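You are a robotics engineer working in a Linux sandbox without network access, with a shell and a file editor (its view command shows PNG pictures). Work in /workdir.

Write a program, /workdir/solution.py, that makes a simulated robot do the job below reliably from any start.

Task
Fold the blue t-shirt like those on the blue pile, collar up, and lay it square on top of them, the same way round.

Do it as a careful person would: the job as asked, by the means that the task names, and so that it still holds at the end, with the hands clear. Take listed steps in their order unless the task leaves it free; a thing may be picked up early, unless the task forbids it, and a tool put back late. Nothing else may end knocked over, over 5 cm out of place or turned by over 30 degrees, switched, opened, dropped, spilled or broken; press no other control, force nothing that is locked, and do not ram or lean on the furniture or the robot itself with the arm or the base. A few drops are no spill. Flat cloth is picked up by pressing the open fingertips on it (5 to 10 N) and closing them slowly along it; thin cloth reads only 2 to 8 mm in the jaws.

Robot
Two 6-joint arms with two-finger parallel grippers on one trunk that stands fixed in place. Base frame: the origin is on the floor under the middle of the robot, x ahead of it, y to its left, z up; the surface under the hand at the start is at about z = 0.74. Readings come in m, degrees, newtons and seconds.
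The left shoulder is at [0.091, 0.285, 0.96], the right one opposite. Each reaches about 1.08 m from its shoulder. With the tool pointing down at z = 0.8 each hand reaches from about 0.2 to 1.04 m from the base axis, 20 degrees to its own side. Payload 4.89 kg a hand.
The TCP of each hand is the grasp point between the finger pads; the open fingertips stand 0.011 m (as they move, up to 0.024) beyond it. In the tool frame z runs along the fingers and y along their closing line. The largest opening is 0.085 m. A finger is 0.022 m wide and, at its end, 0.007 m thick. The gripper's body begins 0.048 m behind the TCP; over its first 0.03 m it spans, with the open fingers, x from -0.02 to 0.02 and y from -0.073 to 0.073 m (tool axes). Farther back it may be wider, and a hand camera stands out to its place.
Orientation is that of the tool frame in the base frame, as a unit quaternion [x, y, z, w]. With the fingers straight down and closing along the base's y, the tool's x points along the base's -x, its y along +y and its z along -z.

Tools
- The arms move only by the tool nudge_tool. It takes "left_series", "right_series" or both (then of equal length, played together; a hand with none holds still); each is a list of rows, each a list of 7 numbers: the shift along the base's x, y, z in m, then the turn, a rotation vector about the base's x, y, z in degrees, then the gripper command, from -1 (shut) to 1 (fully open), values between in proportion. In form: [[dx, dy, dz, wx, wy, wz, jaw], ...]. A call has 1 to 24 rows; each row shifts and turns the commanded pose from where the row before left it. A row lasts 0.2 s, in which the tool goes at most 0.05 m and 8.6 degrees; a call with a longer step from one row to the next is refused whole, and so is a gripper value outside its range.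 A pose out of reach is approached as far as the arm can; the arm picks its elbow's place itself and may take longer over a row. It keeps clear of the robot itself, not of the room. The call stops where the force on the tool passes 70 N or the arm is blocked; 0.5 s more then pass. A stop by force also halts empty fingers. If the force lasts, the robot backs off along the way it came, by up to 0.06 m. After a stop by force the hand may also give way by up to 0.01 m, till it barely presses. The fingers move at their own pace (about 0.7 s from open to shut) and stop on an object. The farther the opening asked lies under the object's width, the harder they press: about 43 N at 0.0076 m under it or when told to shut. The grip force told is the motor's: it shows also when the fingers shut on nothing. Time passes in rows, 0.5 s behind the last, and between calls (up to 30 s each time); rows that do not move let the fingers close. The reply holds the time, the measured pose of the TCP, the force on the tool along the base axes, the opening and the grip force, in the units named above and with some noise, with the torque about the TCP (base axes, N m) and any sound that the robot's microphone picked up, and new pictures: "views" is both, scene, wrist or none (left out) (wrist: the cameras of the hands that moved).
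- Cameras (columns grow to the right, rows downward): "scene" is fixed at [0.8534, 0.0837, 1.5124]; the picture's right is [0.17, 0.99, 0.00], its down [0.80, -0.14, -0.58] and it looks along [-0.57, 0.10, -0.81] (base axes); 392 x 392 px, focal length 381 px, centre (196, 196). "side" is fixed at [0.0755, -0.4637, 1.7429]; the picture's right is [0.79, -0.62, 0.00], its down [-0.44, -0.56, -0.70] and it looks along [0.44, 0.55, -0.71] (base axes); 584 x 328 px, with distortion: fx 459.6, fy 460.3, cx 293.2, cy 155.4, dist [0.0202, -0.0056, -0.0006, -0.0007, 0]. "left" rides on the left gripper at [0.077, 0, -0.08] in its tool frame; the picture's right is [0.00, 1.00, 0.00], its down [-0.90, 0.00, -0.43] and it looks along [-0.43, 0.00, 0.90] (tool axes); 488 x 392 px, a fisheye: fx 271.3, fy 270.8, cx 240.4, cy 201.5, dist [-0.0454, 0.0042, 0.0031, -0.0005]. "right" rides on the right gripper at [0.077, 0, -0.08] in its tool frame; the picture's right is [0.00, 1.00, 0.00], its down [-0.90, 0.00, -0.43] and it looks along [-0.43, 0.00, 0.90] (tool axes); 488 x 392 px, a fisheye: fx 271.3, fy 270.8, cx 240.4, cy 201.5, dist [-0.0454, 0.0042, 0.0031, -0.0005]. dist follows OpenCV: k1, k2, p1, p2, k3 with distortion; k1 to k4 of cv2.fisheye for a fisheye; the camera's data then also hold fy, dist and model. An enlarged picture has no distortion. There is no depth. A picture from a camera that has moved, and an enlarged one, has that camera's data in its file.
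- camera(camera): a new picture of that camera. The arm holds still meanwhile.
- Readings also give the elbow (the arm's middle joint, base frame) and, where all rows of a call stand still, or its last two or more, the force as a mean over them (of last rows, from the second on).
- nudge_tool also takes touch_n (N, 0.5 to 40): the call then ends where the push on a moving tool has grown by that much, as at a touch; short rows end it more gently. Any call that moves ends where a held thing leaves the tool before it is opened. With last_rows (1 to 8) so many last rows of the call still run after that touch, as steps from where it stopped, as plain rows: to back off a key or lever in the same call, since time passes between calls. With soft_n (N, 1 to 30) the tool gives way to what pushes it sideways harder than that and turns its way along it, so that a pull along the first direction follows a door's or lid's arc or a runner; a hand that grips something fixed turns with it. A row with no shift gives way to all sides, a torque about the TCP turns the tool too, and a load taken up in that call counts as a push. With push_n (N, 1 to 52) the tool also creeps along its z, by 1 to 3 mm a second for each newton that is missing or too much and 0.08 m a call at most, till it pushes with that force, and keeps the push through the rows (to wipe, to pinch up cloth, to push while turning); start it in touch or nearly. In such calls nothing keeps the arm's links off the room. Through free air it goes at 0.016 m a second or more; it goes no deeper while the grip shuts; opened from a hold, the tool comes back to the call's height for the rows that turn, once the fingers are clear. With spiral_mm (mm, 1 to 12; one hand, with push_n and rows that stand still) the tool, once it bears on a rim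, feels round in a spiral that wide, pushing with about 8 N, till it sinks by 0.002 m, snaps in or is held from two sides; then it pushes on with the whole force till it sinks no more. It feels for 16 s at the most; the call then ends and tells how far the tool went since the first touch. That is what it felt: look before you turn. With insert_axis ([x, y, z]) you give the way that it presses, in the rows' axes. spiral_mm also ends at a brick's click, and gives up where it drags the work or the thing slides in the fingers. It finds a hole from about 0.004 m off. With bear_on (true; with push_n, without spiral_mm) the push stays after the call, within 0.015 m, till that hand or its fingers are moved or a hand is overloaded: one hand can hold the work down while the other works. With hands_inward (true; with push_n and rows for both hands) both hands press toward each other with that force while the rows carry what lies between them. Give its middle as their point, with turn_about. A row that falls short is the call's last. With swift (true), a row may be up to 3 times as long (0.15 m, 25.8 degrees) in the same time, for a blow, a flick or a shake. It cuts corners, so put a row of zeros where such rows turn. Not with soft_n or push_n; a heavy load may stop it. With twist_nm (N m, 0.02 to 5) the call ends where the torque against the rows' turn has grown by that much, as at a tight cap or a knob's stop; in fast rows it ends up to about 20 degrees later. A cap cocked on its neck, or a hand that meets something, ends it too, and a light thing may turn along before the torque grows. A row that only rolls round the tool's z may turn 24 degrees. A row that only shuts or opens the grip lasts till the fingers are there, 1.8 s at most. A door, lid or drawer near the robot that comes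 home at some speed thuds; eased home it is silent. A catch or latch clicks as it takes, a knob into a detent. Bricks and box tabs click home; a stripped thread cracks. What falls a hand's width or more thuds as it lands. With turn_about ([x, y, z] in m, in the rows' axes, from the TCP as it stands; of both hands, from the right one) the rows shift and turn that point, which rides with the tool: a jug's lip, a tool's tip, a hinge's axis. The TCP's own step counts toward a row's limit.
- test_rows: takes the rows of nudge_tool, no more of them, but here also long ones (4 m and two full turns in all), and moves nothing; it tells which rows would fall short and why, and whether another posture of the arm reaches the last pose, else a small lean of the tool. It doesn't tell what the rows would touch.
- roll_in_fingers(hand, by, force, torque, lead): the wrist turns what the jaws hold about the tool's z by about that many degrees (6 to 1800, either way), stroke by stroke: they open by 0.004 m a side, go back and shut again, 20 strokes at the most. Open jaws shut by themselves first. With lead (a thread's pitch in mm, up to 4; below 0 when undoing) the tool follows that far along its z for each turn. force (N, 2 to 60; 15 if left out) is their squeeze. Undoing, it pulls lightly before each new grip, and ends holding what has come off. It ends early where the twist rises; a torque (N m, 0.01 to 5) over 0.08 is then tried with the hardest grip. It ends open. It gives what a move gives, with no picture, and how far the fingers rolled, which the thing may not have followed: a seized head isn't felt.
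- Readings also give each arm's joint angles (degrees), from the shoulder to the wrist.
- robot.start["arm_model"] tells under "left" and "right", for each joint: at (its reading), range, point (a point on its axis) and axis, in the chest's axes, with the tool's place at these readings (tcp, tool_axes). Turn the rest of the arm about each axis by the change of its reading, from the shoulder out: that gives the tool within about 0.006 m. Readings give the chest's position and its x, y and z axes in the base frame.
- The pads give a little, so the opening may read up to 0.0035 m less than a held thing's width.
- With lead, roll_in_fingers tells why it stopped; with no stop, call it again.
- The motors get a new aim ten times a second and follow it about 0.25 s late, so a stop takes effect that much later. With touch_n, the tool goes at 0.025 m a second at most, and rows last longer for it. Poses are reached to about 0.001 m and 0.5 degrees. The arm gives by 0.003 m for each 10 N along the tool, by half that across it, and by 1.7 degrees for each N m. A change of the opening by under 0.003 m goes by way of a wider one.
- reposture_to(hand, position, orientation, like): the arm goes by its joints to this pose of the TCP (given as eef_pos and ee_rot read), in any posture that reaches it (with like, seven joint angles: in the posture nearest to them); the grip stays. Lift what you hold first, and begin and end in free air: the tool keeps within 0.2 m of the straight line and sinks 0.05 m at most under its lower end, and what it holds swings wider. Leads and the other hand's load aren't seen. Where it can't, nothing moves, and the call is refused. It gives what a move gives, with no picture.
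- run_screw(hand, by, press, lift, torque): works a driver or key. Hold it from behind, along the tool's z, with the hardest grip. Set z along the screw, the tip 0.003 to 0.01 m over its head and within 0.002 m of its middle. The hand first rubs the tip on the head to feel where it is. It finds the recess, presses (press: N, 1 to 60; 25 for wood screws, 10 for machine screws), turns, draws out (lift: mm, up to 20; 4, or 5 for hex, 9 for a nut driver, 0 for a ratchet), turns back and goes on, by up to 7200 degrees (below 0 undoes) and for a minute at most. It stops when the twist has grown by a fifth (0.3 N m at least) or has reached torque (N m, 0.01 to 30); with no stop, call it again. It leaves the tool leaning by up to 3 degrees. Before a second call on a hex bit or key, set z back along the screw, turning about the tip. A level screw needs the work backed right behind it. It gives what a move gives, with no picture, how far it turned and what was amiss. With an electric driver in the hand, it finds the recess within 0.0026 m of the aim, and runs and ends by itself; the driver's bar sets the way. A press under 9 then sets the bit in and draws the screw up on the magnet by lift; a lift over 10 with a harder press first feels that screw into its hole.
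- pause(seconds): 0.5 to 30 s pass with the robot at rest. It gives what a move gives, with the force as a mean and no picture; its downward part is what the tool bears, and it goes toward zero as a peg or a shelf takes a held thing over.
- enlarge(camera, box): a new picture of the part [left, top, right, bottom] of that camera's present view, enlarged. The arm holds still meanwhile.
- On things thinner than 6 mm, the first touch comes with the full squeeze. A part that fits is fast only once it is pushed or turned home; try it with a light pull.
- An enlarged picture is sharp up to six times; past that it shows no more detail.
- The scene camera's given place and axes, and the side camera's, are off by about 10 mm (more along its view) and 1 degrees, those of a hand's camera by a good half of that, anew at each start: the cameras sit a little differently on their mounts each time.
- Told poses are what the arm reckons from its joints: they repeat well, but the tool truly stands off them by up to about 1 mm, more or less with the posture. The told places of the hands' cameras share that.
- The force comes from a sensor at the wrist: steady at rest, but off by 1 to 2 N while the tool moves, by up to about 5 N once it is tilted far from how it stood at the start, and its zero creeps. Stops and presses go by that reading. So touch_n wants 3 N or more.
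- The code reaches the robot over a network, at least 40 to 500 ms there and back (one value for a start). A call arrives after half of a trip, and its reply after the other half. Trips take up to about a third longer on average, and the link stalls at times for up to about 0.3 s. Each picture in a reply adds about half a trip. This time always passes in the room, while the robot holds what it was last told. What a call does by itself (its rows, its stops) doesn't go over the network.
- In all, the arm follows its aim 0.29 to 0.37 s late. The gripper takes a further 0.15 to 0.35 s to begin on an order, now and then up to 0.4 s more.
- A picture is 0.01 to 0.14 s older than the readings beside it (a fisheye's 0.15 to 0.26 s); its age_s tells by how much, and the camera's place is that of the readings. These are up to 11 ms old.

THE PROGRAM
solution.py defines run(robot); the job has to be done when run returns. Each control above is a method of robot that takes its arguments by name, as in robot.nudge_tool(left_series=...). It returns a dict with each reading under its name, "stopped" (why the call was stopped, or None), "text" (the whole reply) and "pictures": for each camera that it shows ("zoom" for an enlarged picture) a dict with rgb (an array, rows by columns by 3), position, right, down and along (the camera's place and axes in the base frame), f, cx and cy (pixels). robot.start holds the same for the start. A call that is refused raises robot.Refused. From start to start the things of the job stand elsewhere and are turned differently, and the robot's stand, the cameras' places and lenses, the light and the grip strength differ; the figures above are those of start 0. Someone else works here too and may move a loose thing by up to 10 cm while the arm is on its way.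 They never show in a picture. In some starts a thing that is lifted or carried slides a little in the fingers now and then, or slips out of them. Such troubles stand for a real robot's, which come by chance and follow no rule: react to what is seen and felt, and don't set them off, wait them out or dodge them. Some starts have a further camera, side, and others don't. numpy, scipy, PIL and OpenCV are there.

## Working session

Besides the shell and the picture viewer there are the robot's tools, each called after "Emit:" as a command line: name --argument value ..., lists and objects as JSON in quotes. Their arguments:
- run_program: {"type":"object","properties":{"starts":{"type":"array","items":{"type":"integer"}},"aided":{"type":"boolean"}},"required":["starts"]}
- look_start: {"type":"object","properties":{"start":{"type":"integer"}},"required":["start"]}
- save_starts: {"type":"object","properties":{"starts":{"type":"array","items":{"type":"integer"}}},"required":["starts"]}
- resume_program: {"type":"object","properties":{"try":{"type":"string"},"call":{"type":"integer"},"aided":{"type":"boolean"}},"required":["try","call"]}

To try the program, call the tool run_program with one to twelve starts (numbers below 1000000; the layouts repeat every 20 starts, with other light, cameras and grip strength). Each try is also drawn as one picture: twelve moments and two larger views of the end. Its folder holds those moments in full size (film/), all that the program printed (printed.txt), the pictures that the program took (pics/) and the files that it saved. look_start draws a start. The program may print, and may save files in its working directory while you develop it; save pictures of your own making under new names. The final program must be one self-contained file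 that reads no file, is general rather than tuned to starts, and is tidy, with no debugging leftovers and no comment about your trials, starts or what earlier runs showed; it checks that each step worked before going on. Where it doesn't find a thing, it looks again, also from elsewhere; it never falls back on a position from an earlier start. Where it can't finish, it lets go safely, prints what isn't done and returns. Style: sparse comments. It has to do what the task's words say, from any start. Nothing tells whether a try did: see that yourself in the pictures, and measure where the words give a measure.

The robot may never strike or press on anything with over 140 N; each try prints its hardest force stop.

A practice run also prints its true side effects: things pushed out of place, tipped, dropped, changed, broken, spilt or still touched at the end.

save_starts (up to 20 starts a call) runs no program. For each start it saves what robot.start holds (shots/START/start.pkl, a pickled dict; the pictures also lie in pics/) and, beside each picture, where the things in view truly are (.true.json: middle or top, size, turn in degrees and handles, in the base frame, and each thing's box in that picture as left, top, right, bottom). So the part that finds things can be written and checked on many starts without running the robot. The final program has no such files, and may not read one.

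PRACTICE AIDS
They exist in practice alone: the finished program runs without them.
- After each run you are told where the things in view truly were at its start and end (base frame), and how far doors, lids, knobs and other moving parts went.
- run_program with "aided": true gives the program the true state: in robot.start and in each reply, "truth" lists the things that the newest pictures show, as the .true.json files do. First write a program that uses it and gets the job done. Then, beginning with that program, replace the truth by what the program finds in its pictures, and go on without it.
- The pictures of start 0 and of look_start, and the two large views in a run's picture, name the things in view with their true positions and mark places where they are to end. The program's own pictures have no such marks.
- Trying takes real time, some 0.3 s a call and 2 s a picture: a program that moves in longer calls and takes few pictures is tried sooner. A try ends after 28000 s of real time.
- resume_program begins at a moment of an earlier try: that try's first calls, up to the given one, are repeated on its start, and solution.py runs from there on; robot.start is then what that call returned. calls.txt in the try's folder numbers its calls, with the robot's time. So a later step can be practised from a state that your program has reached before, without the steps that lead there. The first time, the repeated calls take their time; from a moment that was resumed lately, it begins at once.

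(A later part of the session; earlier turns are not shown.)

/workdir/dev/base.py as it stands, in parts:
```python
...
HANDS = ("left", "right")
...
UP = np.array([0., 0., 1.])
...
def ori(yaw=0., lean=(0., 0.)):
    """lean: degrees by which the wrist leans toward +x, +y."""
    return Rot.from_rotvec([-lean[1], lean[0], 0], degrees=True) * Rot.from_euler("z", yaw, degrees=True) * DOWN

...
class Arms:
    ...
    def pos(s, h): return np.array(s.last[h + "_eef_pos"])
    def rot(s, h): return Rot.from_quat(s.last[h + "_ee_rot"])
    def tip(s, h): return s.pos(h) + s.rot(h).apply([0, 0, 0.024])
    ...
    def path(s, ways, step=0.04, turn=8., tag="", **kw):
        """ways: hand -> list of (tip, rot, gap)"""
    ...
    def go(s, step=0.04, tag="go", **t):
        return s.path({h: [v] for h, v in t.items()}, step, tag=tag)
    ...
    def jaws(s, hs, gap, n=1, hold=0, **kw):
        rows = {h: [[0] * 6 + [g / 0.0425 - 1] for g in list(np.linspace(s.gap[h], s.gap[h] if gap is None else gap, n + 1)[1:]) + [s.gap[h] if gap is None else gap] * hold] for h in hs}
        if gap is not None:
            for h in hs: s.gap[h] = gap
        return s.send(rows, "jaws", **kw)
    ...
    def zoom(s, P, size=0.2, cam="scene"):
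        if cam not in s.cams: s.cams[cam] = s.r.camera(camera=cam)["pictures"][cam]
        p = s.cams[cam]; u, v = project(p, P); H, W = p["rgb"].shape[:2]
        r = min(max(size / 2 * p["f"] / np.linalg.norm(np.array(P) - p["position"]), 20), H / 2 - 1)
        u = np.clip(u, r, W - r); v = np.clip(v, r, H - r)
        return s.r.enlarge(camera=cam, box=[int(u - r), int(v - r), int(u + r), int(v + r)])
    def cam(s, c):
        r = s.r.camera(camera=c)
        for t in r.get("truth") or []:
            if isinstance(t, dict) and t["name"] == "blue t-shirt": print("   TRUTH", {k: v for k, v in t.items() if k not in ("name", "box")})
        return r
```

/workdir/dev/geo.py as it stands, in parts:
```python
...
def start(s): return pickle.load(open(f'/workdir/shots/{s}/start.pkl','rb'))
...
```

Emit:
run_program --starts '[0]' --aided true

```text
start 0: the program ran to its end; ended at 35 s after 20 calls; force stops 0; side effects: none; picture: runs/002_start0/film.png
truly, at the start (base frame, m): blue t-shirt middle [0.548, 0.139, 0.742], its own corners (two of the hem, then the upper outer ends) [[0.314, -0.024, 0.742], [0.319, 0.309, 0.742], [0.666, 0.39, 0.743], [0.659, -0.115, 0.743]], the middle of its top edge [0.751, 0.136, 0.742], 100% lying open; folded blue t-shirt middle [0.497, 0.495, 0.771], turned -88.0 degrees; folded blue t-shirt middle [0.507, 0.5, 0.75], turned -91.0 degrees; white order tray middle [0.5, -0.285, 0.76], turned -90.0 degrees
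truly, at the end (base frame, m): blue t-shirt middle [0.536, 0.142, 0.744], its own corners (two of the hem, then the upper outer ends) [[0.314, 0.105, 0.756], [0.308, 0.293, 0.742], [0.654, 0.384, 0.742], [0.609, -0.101, 0.742]], the middle of its top edge [0.74, 0.131, 0.742], 92% lying open; white order tray middle [0.5, -0.285, 0.76], turned -90.0 degrees; folded blue t-shirt middle [0.497, 0.495, 0.771], turned -88.0 degrees; folded blue t-shirt middle [0.507, 0.5, 0.75], turned -91.0 degrees
3, 0.742], [0.318, -0.001, 0.791], [0.65, -0.118, 0.742], [0.654, 0.385, 0.742]], 'top_z': 0.8, 'own_corners': [[0.318, -0.001, 0.791], [0.308, 0.293, 0.742], [0.654, 0.385, 0.742], [0.65, -0.118, 0.742]], 'lies_open': 1.0, 'neck': [0.743, 0.133, 0.742]}
   TRUTH {'centre': [0.541, 0.133, 0.745], 'corners': [[0.308, 0.293, 0.742], [0.318, -0.001, 0.791], [0.65, -0.118, 0.742], [0.654, 0.385, 0.742]], 'top_z': 0.8, 'own_corners': [[0.318, -0.001, 0.791], [0.308, 0.293, 0.742], [0.654, 0.385, 0.742], [0.65, -0.118, 0.742]], 'lies_open': 1.0, 'neck': [0.743, 0.133, 0.742]}
[25.3|91] shift r: tip[0.344, 0.0571, 0.8039] F[1.0, -0.3, -0.9] g0.0031 42.6 
   TRUTH {'centre': [0.538, 0.138, 0.746], 'corners': [[0.308, 0.293, 0.742], [0.314, 0.045, 0.756], [0.754, 0.075, 0.742], [0.644, 0.392, 0.743]], 'top_z': 0.815, 'own_corners': [[0.317, 0.049, 0.806], [0.308, 0.293, 0.742], [0.654, 0.384, 0.742], [0.625, -0.109, 0.742]], 'lies_open': 0.95, 'neck': [0.741, 0.131, 0.742]}
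[27.7|106] shift r: tip[0.3451, 0.1075, 0.7536] F[-0.1, -1.0, -0.7] g0.0031 42.7 
   TRUTH {'centre': [0.536, 0.143, 0.744], 'corners': [[0.308, 0.293, 0.742], [0.314, 0.052, 0.752], [0.75, 0.074, 0.742], [0.644, 0.391, 0.743]], 'top_z': 0.767, 'own_corners': [[0.318, 0.1, 0.756], [0.308, 0.293, 0.742], [0.654, 0.384, 0.742], [0.61, -0.101, 0.742]], 'lies_open': 0.91, 'neck': [0.74, 0.131, 0.742]}
[31.3|117] jaws r: tip[0.3443, 0.1074, 0.7538] F[0.0, -0.3, -1.1] g0.0304 0.0 
   TRUTH {'centre': [0.536, 0.142, 0.744], 'corners': [[0.308, 0.293, 0.742], [0.313, 0.05, 0.75], [0.75, 0.074, 0.742], [0.644, 0.391, 0.743]], 'top_z': 0.768, 'own_corners': [[0.314, 0.105, 0.756], [0.308, 0.293, 0.742], [0.654, 0.384, 0.742], [0.609, -0.101, 0.742]], 'lies_open': 0.92, 'neck': [0.74, 0.131, 0.742]}
[33.7|120] shift r: tip[0.3447, 0.1073, 0.8342] F[-0.1, 0.6, -0.3] g0.0304 0.1 
   TRUTH {'centre': [0.536, 0.142, 0.744], 'corners': [[0.308, 0.293, 0.742], [0.313, 0.05, 0.75], [0.75, 0.074, 0.742], [0.644, 0.391, 0.743]], 'top_z': 0.768, 'own_corners': [[0.314, 0.105, 0.756], [0.308, 0.293, 0.742], [0.654, 0.384, 0.742], [0.609, -0.101, 0.742]], 'lies_open': 0.92, 'neck': [0.74, 0.131, 0.742]}
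   TRUTH {'centre': [0.536, 0.142, 0.744], 'corners': [[0.308, 0.293, 0.742], [0.313, 0.05, 0.75], [0.75, 0.074, 0.742], [0.644, 0.391, 0.743]], 'top_z': 0.768, 'own_corners': [[0.314, 0.105, 0.756], [0.308, 0.293, 0.742], [0.654, 0.384, 0.742], [0.609, -0.101, 0.742]], 'lies_open': 0.92, 'neck': [0.74, 0.131, 0.742]}
```

```bash
cd /workdir; ls runs/002_start0 runs/002_start0/*/; grep -v TRUTH runs/002_start0/printed.txt | cut -c1-250 | head -60; cat runs/002_start0/calls.txt | cut -c1-150 | head -8
cat > dev/sheet.py <<'EOF'
import sys,glob,cv2,numpy as np,os
def sheet(files,out,cols=4,w=400,h=320):
    ims=[]
    for f in files:
        im=cv2.imread(f); s=min(w/im.shape[1],h/im.shape[0]); im=cv2.resize(im,None,fx=s,fy=s,interpolation=cv2.INTER_AREA if s<1 else cv2.INTER_CUBIC)
        c=np.zeros((h,w,3),np.uint8); c[:im.shape[0],:im.shape[1]]=im[:h,:w]
        cv2.putText(c,os.path.basename(f)[:-4],(3,14),0,.5,(0,0,255),1); ims.append(c)
    while len(ims)%cols: ims.append(np.zeros((h,w,3),np.uint8))
    cv2.imwrite(out,np.vstack([np.hstack(ims[i:i+cols]) for i in range(0,len(ims),cols)]))
if __name__=='__main__':
    d=sorted(glob.glob('/workdir/runs/*'))[-1] if len(sys.argv)<2 or sys.argv[1]=='-' else glob.glob(f'/workdir/runs/{sys.argv[1]}*')[0]
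    fs=[f for f in sorted(glob.glob(d+'/pics/*.png')) if not os.path.basename(f).startswith('000')]
    if len(sys.argv)>2: fs=eval('fs['+sys.argv[2]+']')
    cols=int(sys.argv[3]) if len(sys.argv)>3 else 4
    print(d,len(fs)); sheet(fs,'/workdir/my/s.png',cols,1440//cols,int(1440//cols*.8))
EOF
python3 dev/sheet.py
```

```text
runs/002_start0:
calls.txt
film
film.png
pics
printed.txt
solution.py

runs/002_start0/film/:
00_0s.png
01_0s.png
02_6s.png
03_6s.png
04_18s.png
05_18s.png
06_23s.png
07_23s.png
08_31s.png
09_31s.png
10_35s.png
11_35s.png

runs/002_start0/pics/:
000_left.json
000_left.png
000_right.json
000_right.png
000_scene.json
000_scene.png
000_side.json
000_side.png
005_left.json
005_left.png
008_left.json
008_left.png
009_right.json
009_right.png
011_left.json
011_left.png
012_right.json
012_right.png
013_zoom.json
013_zoom.png
016_left.json
016_left.png
018_left.json
018_left.png
021_left.json
021_left.png
023_left.json
023_left.png
024_right.json
024_right.png
[{'name': 'blue t-shirt', 'centre': [0.548, 0.139, 0.742], 'corners': [[0.319, 0.309, 0.742], [0.314, -0.024, 0.742], [0.659, -0.115, 0.743], [0.666, 0.39, 0.743]], 'top_z': 0.748, 'own_corners': [[0.314, -0.024, 0.742], [0.319, 0.309, 0.742], [0.666
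[4.9|2] go r: tip[0.3456, -0.013, 0.8007] F[0.0, -0.2, -0.8] g0.0402 0.1 l: tip[0.5206, 0.0689, 0.8041] F[-0.7, -1.4, -0.8] g0.085 0.0 
[6.3|3] go r: tip[0.3449, -0.0128, 0.7503] F[0.5, 0.4, -0.9] g0.0402 0.2 
[8.3|7] jaws r: tip[0.3452, -0.012, 0.7399] F[-1.2, -0.6, 7.1] g0.0406 1.4 
time: 8.3
left_eef_pos: [0.5248, 0.0712, 0.8277]
left_ee_rot: [0.973, -0.21, -0.079, 0.059]
left_wrist_force: [-0.3, -1.8, 0.3]
left_mean force: [-0.61, -1.72, 0.47]
left_torque: [0.23, -0.06, -0.04]
left_finger_gap: 0.085
left_grip_force: 0.0
left_joint angles: [20.1, 27.5, 0.0, 103.6, 123.1, 82.0, 175.2]
left_elbow: [0.242, 0.346, 1.3369]
right_eef_pos: [0.3452, -0.0122, 0.7639]
right_ee_rot: [-0.001, 1.0, 0.004, 0.0]
right_wrist_force: [-1.2, -0.6, 7.1]
right_mean force: [-0.32, -0.36, 2.18]
right_torque: [0.27, 0.02, 0.05]
right_finger_gap: 0.0406
right_grip_force: 1.4
right_joint angles: [39.3, 25.2, 0.0, 124.7, 150.2, 89.7, 39.2]
right_elbow: [0.1961, -0.3001, 1.3449]
right joints allow a turn about the tool's z of: [130.0, -210.0]
chest position: [-0.0002, -0.0, 0.9599]
chest axes: [[1.0, 0.0, 0.0001], [0.0, 1.0, 0.0], [-0.0001, 0.0, 1.0]]
[18.4|47] jaws r: tip[0.3454, -0.0122, 0.7421] F[-1.4, 1.3, 6.9] g0.0051 4.3 
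time: 18.4
left_eef_pos: [0.5248, 0.0712, 0.8277]
left_ee_rot: [0.973, -0.21, -0.079, 0.059]
left_wrist_force: [-1.1, -2.0, 0.5]
left_mean force: [-1.13, -1.71, 0.89]
left_torque: [0.26, -0.18, -0.03]
left_finger_gap: 0.085
left_grip_force: 0.0
left_joint angles: [20.1, 27.5, 0.0, 103.6, 123.1, 82.0, 175.2]
left_elbow: [0.242, 0.346, 1.3369]
right_eef_pos: [0.3455, -0.0123, 0.7661]
right_ee_rot: [-0.002, 1.0, 0.002, -0.002]
right_wrist_force: [-1.4, 1.3, 6.9]
right_mean force: [-0.91, 1.38, 7.21]
right_torque: [0.07, -0.13, 0.02]
right_finger_gap: 0.0051
right_grip_force: 4.3
right_joint angles: [39.2, 25.0, 0.0, 124.3, 149.2, 89.7, 39.0]
right_elbow: [0.1951, -0.3011, 1.3451]
right joints allow a turn about the tool's z of: [130.0, -210.0]
chest position: [-0.0002, -0.0, 0.9599]
chest axes: [[1.0, 0.0, 0.0001], [0.0, 1.0, 0.0], [-0.0001, 0.0, 1.0]]
[21.8|69] shift r: tip[0.345, 0.0071, 0.789] F[0.3, 0.2, -0.2] g0.0031 42.9 
[25.3|91] shift r: tip[0.344, 0.0571, 0.8039] F[1.0, -0.3, -0.9] g0.0031 42.6 
[27.7|106] shift r: tip[0.3451, 0.1075, 0.7536] F[-0.1, -1.0, -0.7] g0.0031 42.7 
[31.3|117] jaws r: tip[0.3443, 0.1074, 0.7538] F[0.0, -0.3, -1.1] g0.0304 0.0 
[33.7|120] shift r: tip[0.3447, 0.1073, 0.8342] F[-0.1, 0.6, -0.3] g0.0304 0.1 
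1 4.9 s nudge_tool
2 6.3 s nudge_tool
3 8.3 s nudge_tool
4 8.7 s camera
5 18.4 s nudge_tool
6 18.8 s camera
7 19.4 s camera
8 21.8 s nudge_tool
/workdir/runs/002_start0 11
```

View /workdir/my/s.png

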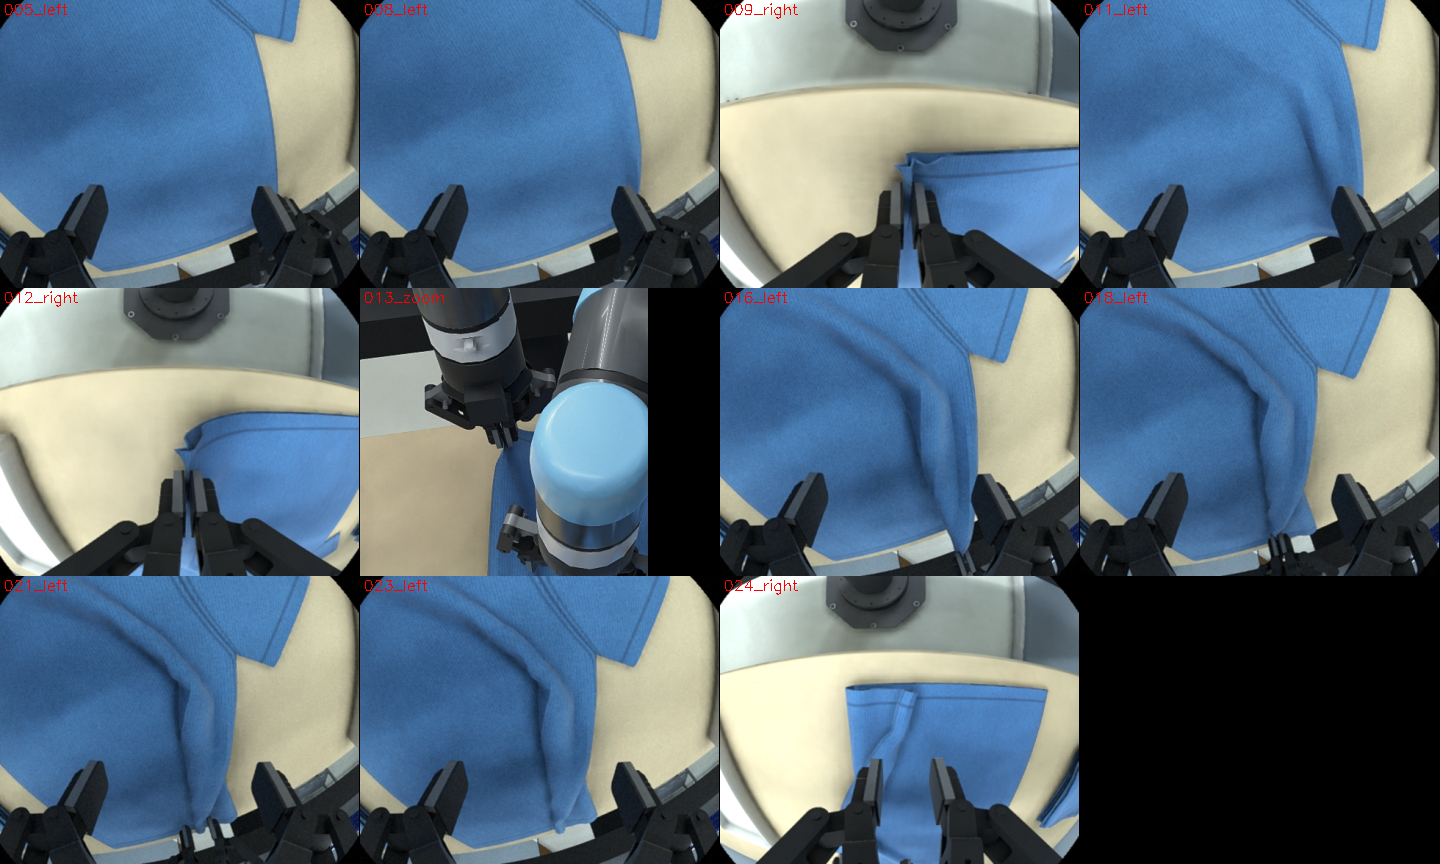

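```bash
cd /workdir; which gcc g++ cc clang tcc; python3 -c "
import cv2,numpy as np
d='runs/002_start0/'
a=cv2.imread(d+'pics/024_right.png')[130:290,150:350]; b=cv2.imread(d+'pics/009_right.png')[170:330,150:350]; c=cv2.imread(d+'film/11_35s.png'); print(c.shape)
cv2.imwrite('my/t.png',np.hstack([cv2.resize(x,(500,400),interpolation=cv2.INTER_CUBIC) for x in (a,b,c)]))"; python3 -c "help('modules')" 2>/dev/null | tr -s ' \n' ' ' | grep -oE "numba|torch|mujoco|matplotlib|sklearn|skimage|jax" | sort -u
```

```text
(400, 640, 3)
mujocowhich: no gcc in (/usr/local/sbin:/usr/local/bin:/usr/sbin:/usr/bin:/sbin:/bin)
which: no g++ in (/usr/local/sbin:/usr/local/bin:/usr/sbin:/usr/bin:/sbin:/bin)
which: no cc in (/usr/local/sbin:/usr/local/bin:/usr/sbin:/usr/bin:/sbin:/bin)
which: no clang in (/usr/local/sbin:/usr/local/bin:/usr/sbin:/usr/bin:/sbin:/bin)
which: no tcc in (/usr/local/sbin:/usr/local/bin:/usr/sbin:/usr/bin:/sbin:/bin)
```

View /workdir/my/t.png

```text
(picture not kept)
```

```bash
cd /workdir; ls runs dev; cd dev; python3 -c "
from geo import *
m=start(0)['arm_model']
for h in m:
    P=np.array(m[h]['point']); A=np.array(m[h]['axis']); print(h)
    Q=np.vstack([P,m[h]['tcp']]); n=A[1]; f=np.cross(n,[0,0,1])
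    print(np.round(np.stack([(Q-P[0])@f,(Q-P[0])@n,Q[:,2]],1),4))
"
cat > e2.py <<'EOF'

def side_fold(a, O, yaw, s, near, far, film=True):
    c, sn = np.cos(np.radians(yaw)), np.sin(np.radians(yaw))
    W = lambda u, v, z: np.array([O[0] + c * u - sn * v * s, O[1] + sn * u + c * v * s, 0.74 + z])
    R = lambda y, lean: Rot.from_euler("z", yaw, degrees=True) * ori(y * s, (0, lean * s))
    fold = 0.088
    g0 = 0.036
    # inner finger position, outward normal angle
    grips = {near: (np.array([0.025, 0.1665 - 0.02]), 0.), far: (np.array([0.3135 + 0.0104, 0.2325 - 0.017]), 31.)}
    N = {h: np.array([-np.sin(np.radians(g[1])), np.cos(np.radians(g[1]))]) for h, g in grips.items()}
    a.path({h: [(W(*(g[0] + N[h] * g0 / 2), 0.09), R(g[1], 4), g0), (W(*(g[0] + N[h] * g0 / 2), 0.006), None, None)] for h, g in grips.items()})
    a.jaws(HANDS, None, 4, push_n=6)
    a.path({h: [(a.tip(h) + (W(*g[0], 0) - W(*(g[0] + N[h] * g0 / 2), 0)) * k / 6, None, g0 * (1 - k / 6)) for k in [1, 2, 3, 4, 5, 6, 6, 6]] for h, g in grips.items()}, push_n=6, tag="pinch", views="wrist")
    ways = {h: [] for h in HANDS}
    for t in np.linspace(0, 1, 17)[1:]:
        for h, g in grips.items():
            r = g[0][1] - fold
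            v = fold + r * np.cos(np.pi * t) + 0.012 * t
            z = r * 0.75 * np.sin(np.pi * t) ** 1.2 + 0.016 * t + 0.002
            ways[h].append((W(g[0][0], v, z), R(g[1] * (1 - 2 * t), 4 - 44 * t), 0.))
    a.path({h: w[:8] for h, w in ways.items()}, views="both" if film else "none")
    a.path({h: w[8:] for h, w in ways.items()}, views="wrist" if film else "none")
    a.jaws(HANDS, 0.018, 1)
    a.path({h: [(a.tip(h) + W(0, -0.03, 0.008) - W(0, 0, 0), None, None), (a.tip(h) + W(0, -0.05, 0.08) - W(0, 0, 0), None, None)] for h in HANDS}, 0.02)

def look(a, P):
    a.go(left=([P[0] - 0.06, P[1] + 0.16, 1.03], ori(0, (10, 8)), 0.085), right=([P[0] - 0.06, P[1] - 0.16, 1.03], ori(0, (10, -8)), 0.085))
    a.cam("left"); a.zoom([P[0], P[1], 0.75], 0.5)

def run(robot):
    a = Arms(robot)
    O = [0.3165, 0.1425]
    a.go(left=([0.4, 0.2, 0.95], None, None), right=([0.62, -0.1, 0.95], None, None))
    side_fold(a, O, -0.85, -1, "left", "right")
    look(a, [0.55, 0.14])
EOF
cd ..; cat dev/base.py dev/e2.py > solution.py
```

```text
dev:
base.py
e1.py
geo.py
sheet.py

runs:
002_start0
left
[[ 0.      0.      0.    ]
 [ 0.     -0.138   0.    ]
 [ 0.     -0.138   0.    ]
 [ 0.0074 -0.007   0.4249]
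 [ 0.3771 -0.007   0.2947]
 [ 0.3771 -0.134   0.2947]
 [ 0.4774 -0.1341  0.1949]
 [ 0.4777 -0.134   0.0529]]
right
[[0.000e+00 0.000e+00 0.000e+00]
 [1.000e-04 1.380e-01 0.000e+00]
 [1.000e-04 1.380e-01 0.000e+00]
 [9.590e-02 7.000e-03 4.140e-01]
 [4.631e-01 7.000e-03 2.768e-01]
 [4.631e-01 1.340e-01 2.768e-01]
 [5.632e-01 1.340e-01 1.768e-01]
 [5.632e-01 1.341e-01 3.470e-02]]
```

Emit:
run_program --starts '[0]' --aided true

```text
start 0: the program ran to its end; ended at 23 s after 11 calls; force stops 0; side effects: none; picture: runs/003_start0/film.png
truly, at the start (base frame, m): blue t-shirt middle [0.548, 0.139, 0.742], its own corners (two of the hem, then the upper outer ends) [[0.314, -0.024, 0.742], [0.319, 0.309, 0.742], [0.666, 0.39, 0.743], [0.659, -0.115, 0.743]], the middle of its top edge [0.751, 0.136, 0.742], 100% lying open; folded blue t-shirt middle [0.497, 0.495, 0.771], turned -88.0 degrees; folded blue t-shirt middle [0.507, 0.5, 0.75], turned -91.0 degrees; white order tray middle [0.5, -0.285, 0.76], turned -90.0 degrees
truly, at the end (base frame, m): blue t-shirt middle [0.545, 0.17, 0.745], its own corners (two of the hem, then the upper outer ends) [[0.321, 0.115, 0.758], [0.318, 0.305, 0.742], [0.666, 0.386, 0.742], [0.638, 0.198, 0.749]], the middle of its top edge [0.748, 0.132, 0.742], 77% lying open; folded blue t-shirt middle [0.497, 0.495, 0.771], turned -88.0 degrees; folded blue t-shirt middle [0.507, 0.5, 0.75], turned -91.0 degrees; white order tray middle [0.5, -0.285, 0.76], turned -90.0 degrees
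[2.3|1] go l: tip[0.3994, 0.1999, 0.9495] F[0.2, -0.6, 0.1] g0.085 0.0 r: tip[0.6206, -0.0997, 0.95] F[0.1, -0.2, 0.1] g0.085 0.0 
[5.3|4]  l: tip[0.3398, -0.0228, 0.7464] F[-1.5, -0.4, 0.5] g0.0359 0.1 r: tip[0.6272, -0.0929, 0.746] F[0.6, 0.1, -1.3] g0.0359 0.0 
[7.1|9] jaws l: tip[0.3398, -0.0215, 0.7411] F[-0.2, -1.0, 3.0] g0.0359 0.0 r: tip[0.6273, -0.0929, 0.74] F[-1.5, -0.5, 10.7] g0.0363 1.2 
[9.7|24] pinch l: tip[0.3398, -0.0045, 0.7427] F[0.0, -1.8, 5.1] g0.0012 42.6 r: tip[0.6374, -0.0782, 0.7419] F[-0.5, -1.6, 5.7] g0.0027 42.8 
[12.8|43]  l: tip[0.3399, 0.0487, 0.7928] F[0.4, -1.9, 0.7] g0.0008 43.0 r: tip[0.6382, 0.0441, 0.8425] F[-1.2, 0.3, -0.4] g0.0027 42.7 
[15.6|59]  l: tip[0.3413, 0.0972, 0.7701] F[0.1, -1.4, -0.1] g0.0004 43.1 r: tip[0.6398, 0.1444, 0.8026] F[-2.1, 0.8, 0.6] g0.0027 43.1 
[17.6|68] jaws l: tip[0.3413, 0.0972, 0.77] F[0.7, -2.2, -0.1] g0.0175 0.1 r: tip[0.64, 0.1443, 0.8026] F[-2.0, 0.2, 0.8] g0.0175 0.1 
[18.8|72]  l: tip[0.3408, 0.1125, 0.7731] F[0.2, -2.3, 0.0] g0.0175 0.1 r: tip[0.6386, 0.1464, 0.8037] F[-2.4, 0.0, 0.8] g0.0175 0.1 
[21.7|76] go l: tip[0.4896, 0.3001, 1.0308] F[-0.1, -0.9, 0.2] g0.085 0.1 r: tip[0.49, -0.0201, 1.0298] F[0.7, -0.4, 0.4] g0.0846 0.0 
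   TRUTH {'centre': [0.545, 0.17, 0.745], 'corners': [[0.318, 0.305, 0.742], [0.316, 0.051, 0.753], [0.748, 0.06, 0.744], [0.666, 0.386, 0.742]], 'top_z': 0.763, 'own_corners': [[0.321, 0.115, 0.758], [0.318, 0.305, 0.742], [0.666, 0.386, 0.742], [0.638, 0.198, 0.749]], 'lies_open': 0.77, 'neck': [0.748, 0.132, 0.742]}
```

```bash
cd /workdir; python3 dev/sheet.py - : 4
```

```text
/workdir/runs/003_start0 9
```

View /workdir/my/s.png

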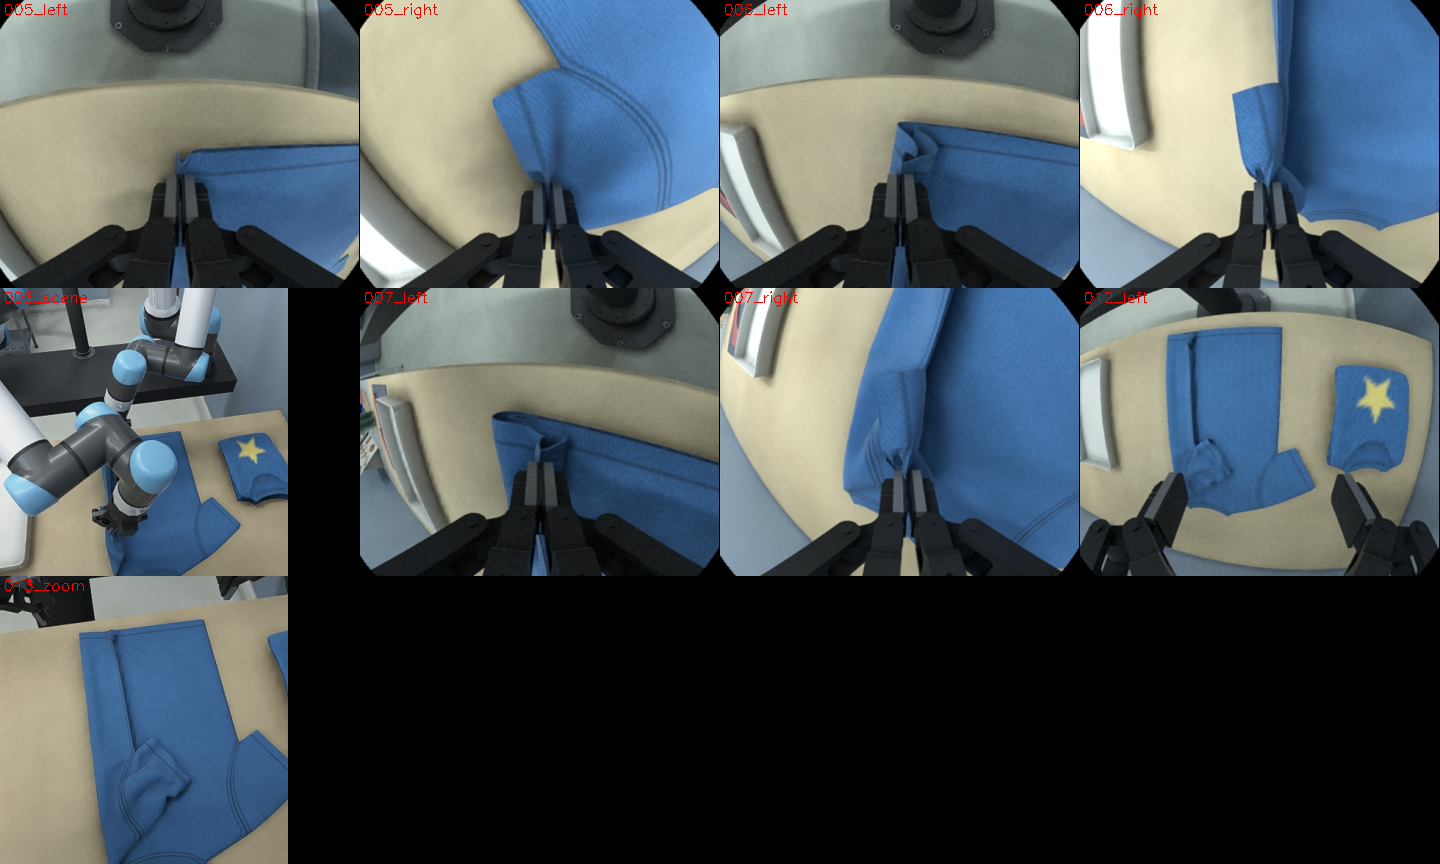

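```bash
cd /workdir; cat > dev/kin.py <<'EOF'

def links(hand, tip, R):
    s = 1 if hand == "left" else -1
    B = np.array([0.06, 0.42 * s, 0.96])
    M = R.as_matrix(); x, y, z = M.T
    tip = np.asarray(tip, float)
    C = tip - 0.266 * z
    d = C - B; r = np.hypot(d[0], d[1])
    if r < 0.14: return None
    th = np.arctan2(d[1], d[0]) + s * np.arcsin(0.134 / r)
    f = np.array([np.cos(th), np.sin(th), 0]); n = np.array([-f[1], f[0], 0])
    a = np.cross(z, n); a /= np.linalg.norm(a)
    w2 = C - 0.1 * a; w1 = w2 + s * 0.127 * n
    u, v = (w1 - B) @ f, (w1 - B)[2]; D = np.hypot(u, v)
    if not 0.12 < D < 0.816: return None
    al = np.arctan2(v, u) + np.arccos((0.425 ** 2 + D * D - 0.392 ** 2) / (2 * 0.425 * D))
    e = B + 0.425 * (np.cos(al) * f + np.sin(al) * UP)
    i = -s * n
    caps = {"sh": (B + 0.04 * i, B + 0.158 * i, .06), "upper": (B + .138 * i, e + .138 * i, .05), "elbow": (e + .027 * i, e + .147 * i, .055), "fore": (e + .007 * i, w1, .038),
            "w1": (w1 - .02 * i, w1 + .12 * i, .04), "w2": (w2 - .01 * a, C + .01 * a, .04), "tool": (C - .02 * z, tip - .11 * z, .04),
            "knuckle": (tip - .085 * z - .05 * y, tip - .085 * z + .05 * y, .022), "cam": (tip - .104 * z + .077 * x, tip - .14 * z + .05 * x, .022), "fing": (tip - .01 * z, tip - .08 * z, .015)}
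    return caps, D

def segd(p, q):
    t = np.linspace(0, 1, 15)[:, None]
    A = p[0] + t * (p[1] - p[0]); d = q[1] - q[0]
    k = np.clip((A - q[0]) @ d / (d @ d), 0, 1)[:, None]
    return np.linalg.norm(A - q[0] - k * d, axis=1).min() - p[2] - q[2]

def clear(L, R):
    a, b = links("left", *L), links("right", *R)
    if a is None or b is None: return (-1, "reach", a is None)
    return min((round(float(segd(p, q)), 3), i, j) for i, p in a[0].items() for j, q in b[0].items())
EOF
cat > dev/e3.py <<'EOF'

def test(a, L, R):
    rows = {}
    for h, T in (("left", L), ("right", R)):
        p, r = a.pos(h), a.rot(h); rows[h + "_series"] = []
        for t in T:
            q = np.array(t[0]) - t[1].apply([0, 0, .024])
            rows[h + "_series"].append([float(v) for v in [*(q - p), *(t[1] * r.inv()).as_rotvec(degrees=True), -1]]); p, r = q, t[1]
    r = a.r.test_rows(**rows)
    print([clear(l, rr) for l, rr in zip(L, R)]); print({k: v for k, v in r.items() if k != "pictures"})

def run(robot):
    a = Arms(robot)
    ts = np.linspace(0, 1, 8)
    test(a, [([0.34, 0.05 + 0.07 * t, 0.78], ori(0, (0, 18 + 22 * t))) for t in ts], [([0.64, 0.04 + 0.15 * t, 0.82], ori(31 * t, (0, 18 + 22 * t))) for t in ts])
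    test(a, [([0.5, 0.2 - 0.06 * t, 0.78], ori(90)) for t in ts], [([0.5, 0.0 + 0.06 * t, 0.78], ori(90)) for t in ts])
    test(a, [([0.4 - 0.2 * t, 0.3, 0.76], ori(0)) for t in ts], [([0.5, -0.2, 0.88], ori(0)) for t in ts])
    for L, R in [(([0.45, 0.30, 1.10], ori(0, (12, 0))), ([0.45, -0.02, 1.10], ori(0, (12, 0)))),
                 (([0.55, 0.28, 1.10], ori(0, (25, 0))), ([0.55, 0.02, 1.10], ori(0, (25, 0)))),
                 (([0.50, 0.40, 1.02], ori(0, (20, -15))), ([0.55, -0.10, 1.05], ori(70, (0, 0)))),
                 (([0.55, 0.30, 1.05], ori(-70, (0, 0))), ([0.40, -0.10, 1.05], ori(20, (0, 0)))),
                 (([0.60, 0.40, 0.95], ori(35, (-20, -15))), ([0.75, 0.0, 0.95], ori(70, (-5, -25)))),
                 (([0.40, 0.45, 0.92], ori(90, (0, -20))), ([0.60, -0.2, 0.95], ori(0))),
                 (([0.40, 0.60, 0.88], ori(90, (0, -35))), ([0.60, -0.2, 0.95], ori(0)))]:
        a.path({"left": [(*L, None)], "right": [(*R, None)]})
        print(clear(L, R), [l for l in a.last["text"].split("\n") if not l.startswith(("left_", "right_", "chest", "time"))])
        a.cam("left"); a.cam("right")
EOF
cat dev/base.py dev/kin.py dev/e3.py > solution.py
```

```text
(no output)
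```

Emit:
run_program --starts '[0]'

```text
start 0: the program ran to its end; ended at 28 s after 24 calls; force stops 0; side effects: none; picture: runs/004_start0/film.png
truly, at the start (base frame, m): blue t-shirt middle [0.548, 0.139, 0.742], its own corners (two of the hem, then the upper outer ends) [[0.314, -0.024, 0.742], [0.319, 0.309, 0.742], [0.666, 0.39, 0.743], [0.659, -0.115, 0.743]], the middle of its top edge [0.751, 0.136, 0.742], 100% lying open; folded blue t-shirt middle [0.497, 0.495, 0.771], turned -88.0 degrees; folded blue t-shirt middle [0.507, 0.5, 0.75], turned -91.0 degrees; white order tray middle [0.5, -0.285, 0.76], turned -90.0 degrees
truly, at the end (base frame, m): blue t-shirt middle [0.548, 0.139, 0.742], its own corners (two of the hem, then the upper outer ends) [[0.314, -0.024, 0.742], [0.319, 0.309, 0.742], [0.666, 0.39, 0.743], [0.659, -0.115, 0.743]], the middle of its top edge [0.751, 0.136, 0.742], 100% lying open; folded blue t-shirt middle [0.497, 0.495, 0.771], turned -88.0 degrees; folded blue t-shirt middle [0.507, 0.5, 0.75], turned -91.0 degrees; white order tray middle [0.5, -0.285, 0.76], turned -90.0 degrees; red sock middle [0.587, -0.59, 0.746], its own corners (two of the hem, then the upper outer ends) [[0.488, -0.697, 0.747], [0.642, -0.628, 0.747], [0.652, -0.453, 0.748], [0.595, -0.453, 0.749]], the middle of its top edge [0.569, -0.613, 0.743], 100% lying open
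meet the robot's body; short by 0.017 m and 0.0 degrees; no clear posture reaches the last pose from here; it does with the tool turned by [15.0, 0.0, 0.0] degrees about the base axes)", 'left hand would fall short': "row 5, 6, 7, 8 (row 5: the arm would meet the robot's body; short by 0.017 m and 0.0 degrees; no clear posture reaches the last pose from here; it does with the tool turned by [15.0, 0.0, 0.0] degrees about the base axes)"}
[3.2|2]  l: tip[0.4493, 0.3005, 1.1] F[-0.7, -1.3, -0.1] g0.085 0.0 r: tip[0.4493, -0.0198, 1.1] F[-0.4, 0.2, -0.7] g0.085 0.0 
(0.176, 'knuckle', 'knuckle') ["left joints allow a turn about the tool's z of: [170.0, -170.0]", "right joints allow a turn about the tool's z of: [140.0, -200.0]"]
[6.1|5]  l: tip[0.5508, 0.2795, 1.0991] F[-1.3, -1.9, 0.7] g0.085 0.1 r: tip[0.5514, 0.0196, 1.0997] F[0.4, -1.3, 0.9] g0.085 0.1 
(0.116, 'knuckle', 'knuckle') ["left joints allow a turn about the tool's z of: [170.0, -170.0]", "right joints allow a turn about the tool's z of: [150.0, -190.0]"]
[10.3|9]  l: tip[0.4997, 0.4001, 1.0206] F[-1.4, -0.9, 1.3] g0.085 0.0 r: tip[0.5495, -0.1004, 1.0504] F[0.5, 0.5, -1.1] g0.085 0.0 
(0.346, 'w2', 'w2') ["left joints allow a turn about the tool's z of: [170.0, -170.0]", "right joints allow a turn about the tool's z of: [220.0, -120.0]"]
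[14.5|13]  l: tip[0.5501, 0.2993, 1.0503] F[-0.6, -0.3, 0.2] g0.085 0.0 r: tip[0.3995, -0.1, 1.0503] F[-0.5, -0.3, -1.1] g0.085 0.1 
(0.313, 'knuckle', 'knuckle') ["left joints allow a turn about the tool's z of: [100.0, -240.0]", "right joints allow a turn about the tool's z of: [160.0, -180.0]"]
[19.4|17]  l: tip[0.5997, 0.4004, 0.9499] F[1.2, -0.3, 0.3] g0.085 0.0 r: tip[0.7498, 0.0008, 0.9502] F[2.1, -0.1, 0.1] g0.085 0.1 
(0.326, 'knuckle', 'knuckle') ["left joints allow a turn about the tool's z of: [200.0, -140.0]", "right joints allow a turn about the tool's z of: [220.0, -120.0]"]
[23.7|20]  l: tip[0.4003, 0.4496, 0.9198] F[-0.6, -0.8, 0.2] g0.085 0.0 r: tip[0.6007, -0.2012, 0.9495] F[0.3, -0.1, -0.7] g0.085 0.0 
(0.413, 'sh', 'sh') ["left joints allow a turn about the tool's z of: [250.0, -90.0]", "right joints allow a turn about the tool's z of: [160.0, -180.0]"]
[26.8|23]  l: tip[0.3992, 0.6005, 0.8802] F[-0.6, -0.3, 0.3] g0.085 0.0 r: tip[0.5993, -0.1992, 0.9498] F[0.0, -0.3, -0.6] g0.085 0.0 
(0.433, 'sh', 'sh') ["left joints allow a turn about the tool's z of: [230.0, -110.0]", "right joints allow a turn about the tool's z of: [160.0, -180.0]"]
```

```bash
cd /workdir; head -6 runs/004*/printed.txt | cut -c1-1200; python3 dev/sheet.py - : 5
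```

```text
[(0.139, 'w2', 'w2'), (0.14, 'w2', 'w2'), (0.142, 'w2', 'w2'), (0.145, 'w2', 'w2'), (0.149, 'w2', 'w2'), (-1, 'reach', False), (-1, 'reach', False), (-1, 'reach', False)]
{'stopped': None, 'text': 'right hand would fall short: row 6, 7, 8 (row 6: joint 3 at its end (1 is at the shoulder); short by 0.009 m and 2.0 degrees; no clear posture reaches the last pose from here)', 'right hand would fall short': 'row 6, 7, 8 (row 6: joint 3 at its end (1 is at the shoulder); short by 0.009 m and 2.0 degrees; no clear posture reaches the last pose from here)'}
[(0.061, 'cam', 'tool'), (0.044, 'cam', 'tool'), (0.027, 'cam', 'tool'), (0.01, 'cam', 'tool'), (-0.007, 'cam', 'tool'), (-0.024, 'cam', 'tool'), (-0.041, 'cam', 'tool'), (-0.056, 'cam', 'tool')]
{'stopped': None, 'text': 'every row is in reach', 'every row is in reach': ''}
[(0.385, 'knuckle', 'knuckle'), (0.393, 'knuckle', 'knuckle'), (0.402, 'knuckle', 'knuckle'), (0.408, 'sh', 'sh'), (0.409, 'sh', 'sh'), (-1, 'reach', True), (-1, 'reach', True), (-1, 'reach', True)]
{'stopped': None, 'text': "left hand would fall short: row 5, 6, 7, 8 (row 5: the arm would meet the robot's body; short by 0.017 m and 0.0 degrees; no clear posture reaches the last pose from here; it does with the tool turned by [15.0, 0.0, 0.0] degrees about the base axes)", 'left hand would fall short': "row 5, 6, 7, 8 (row 5: the arm would meet the robot's body; short by 0.017 m and 0.0 degrees; no clear posture reaches the last pose from here; it does with the tool turned by [15.0, 0.0, 0.0] degrees about the base axes)"}
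/workdir/runs/004_start0 14
```

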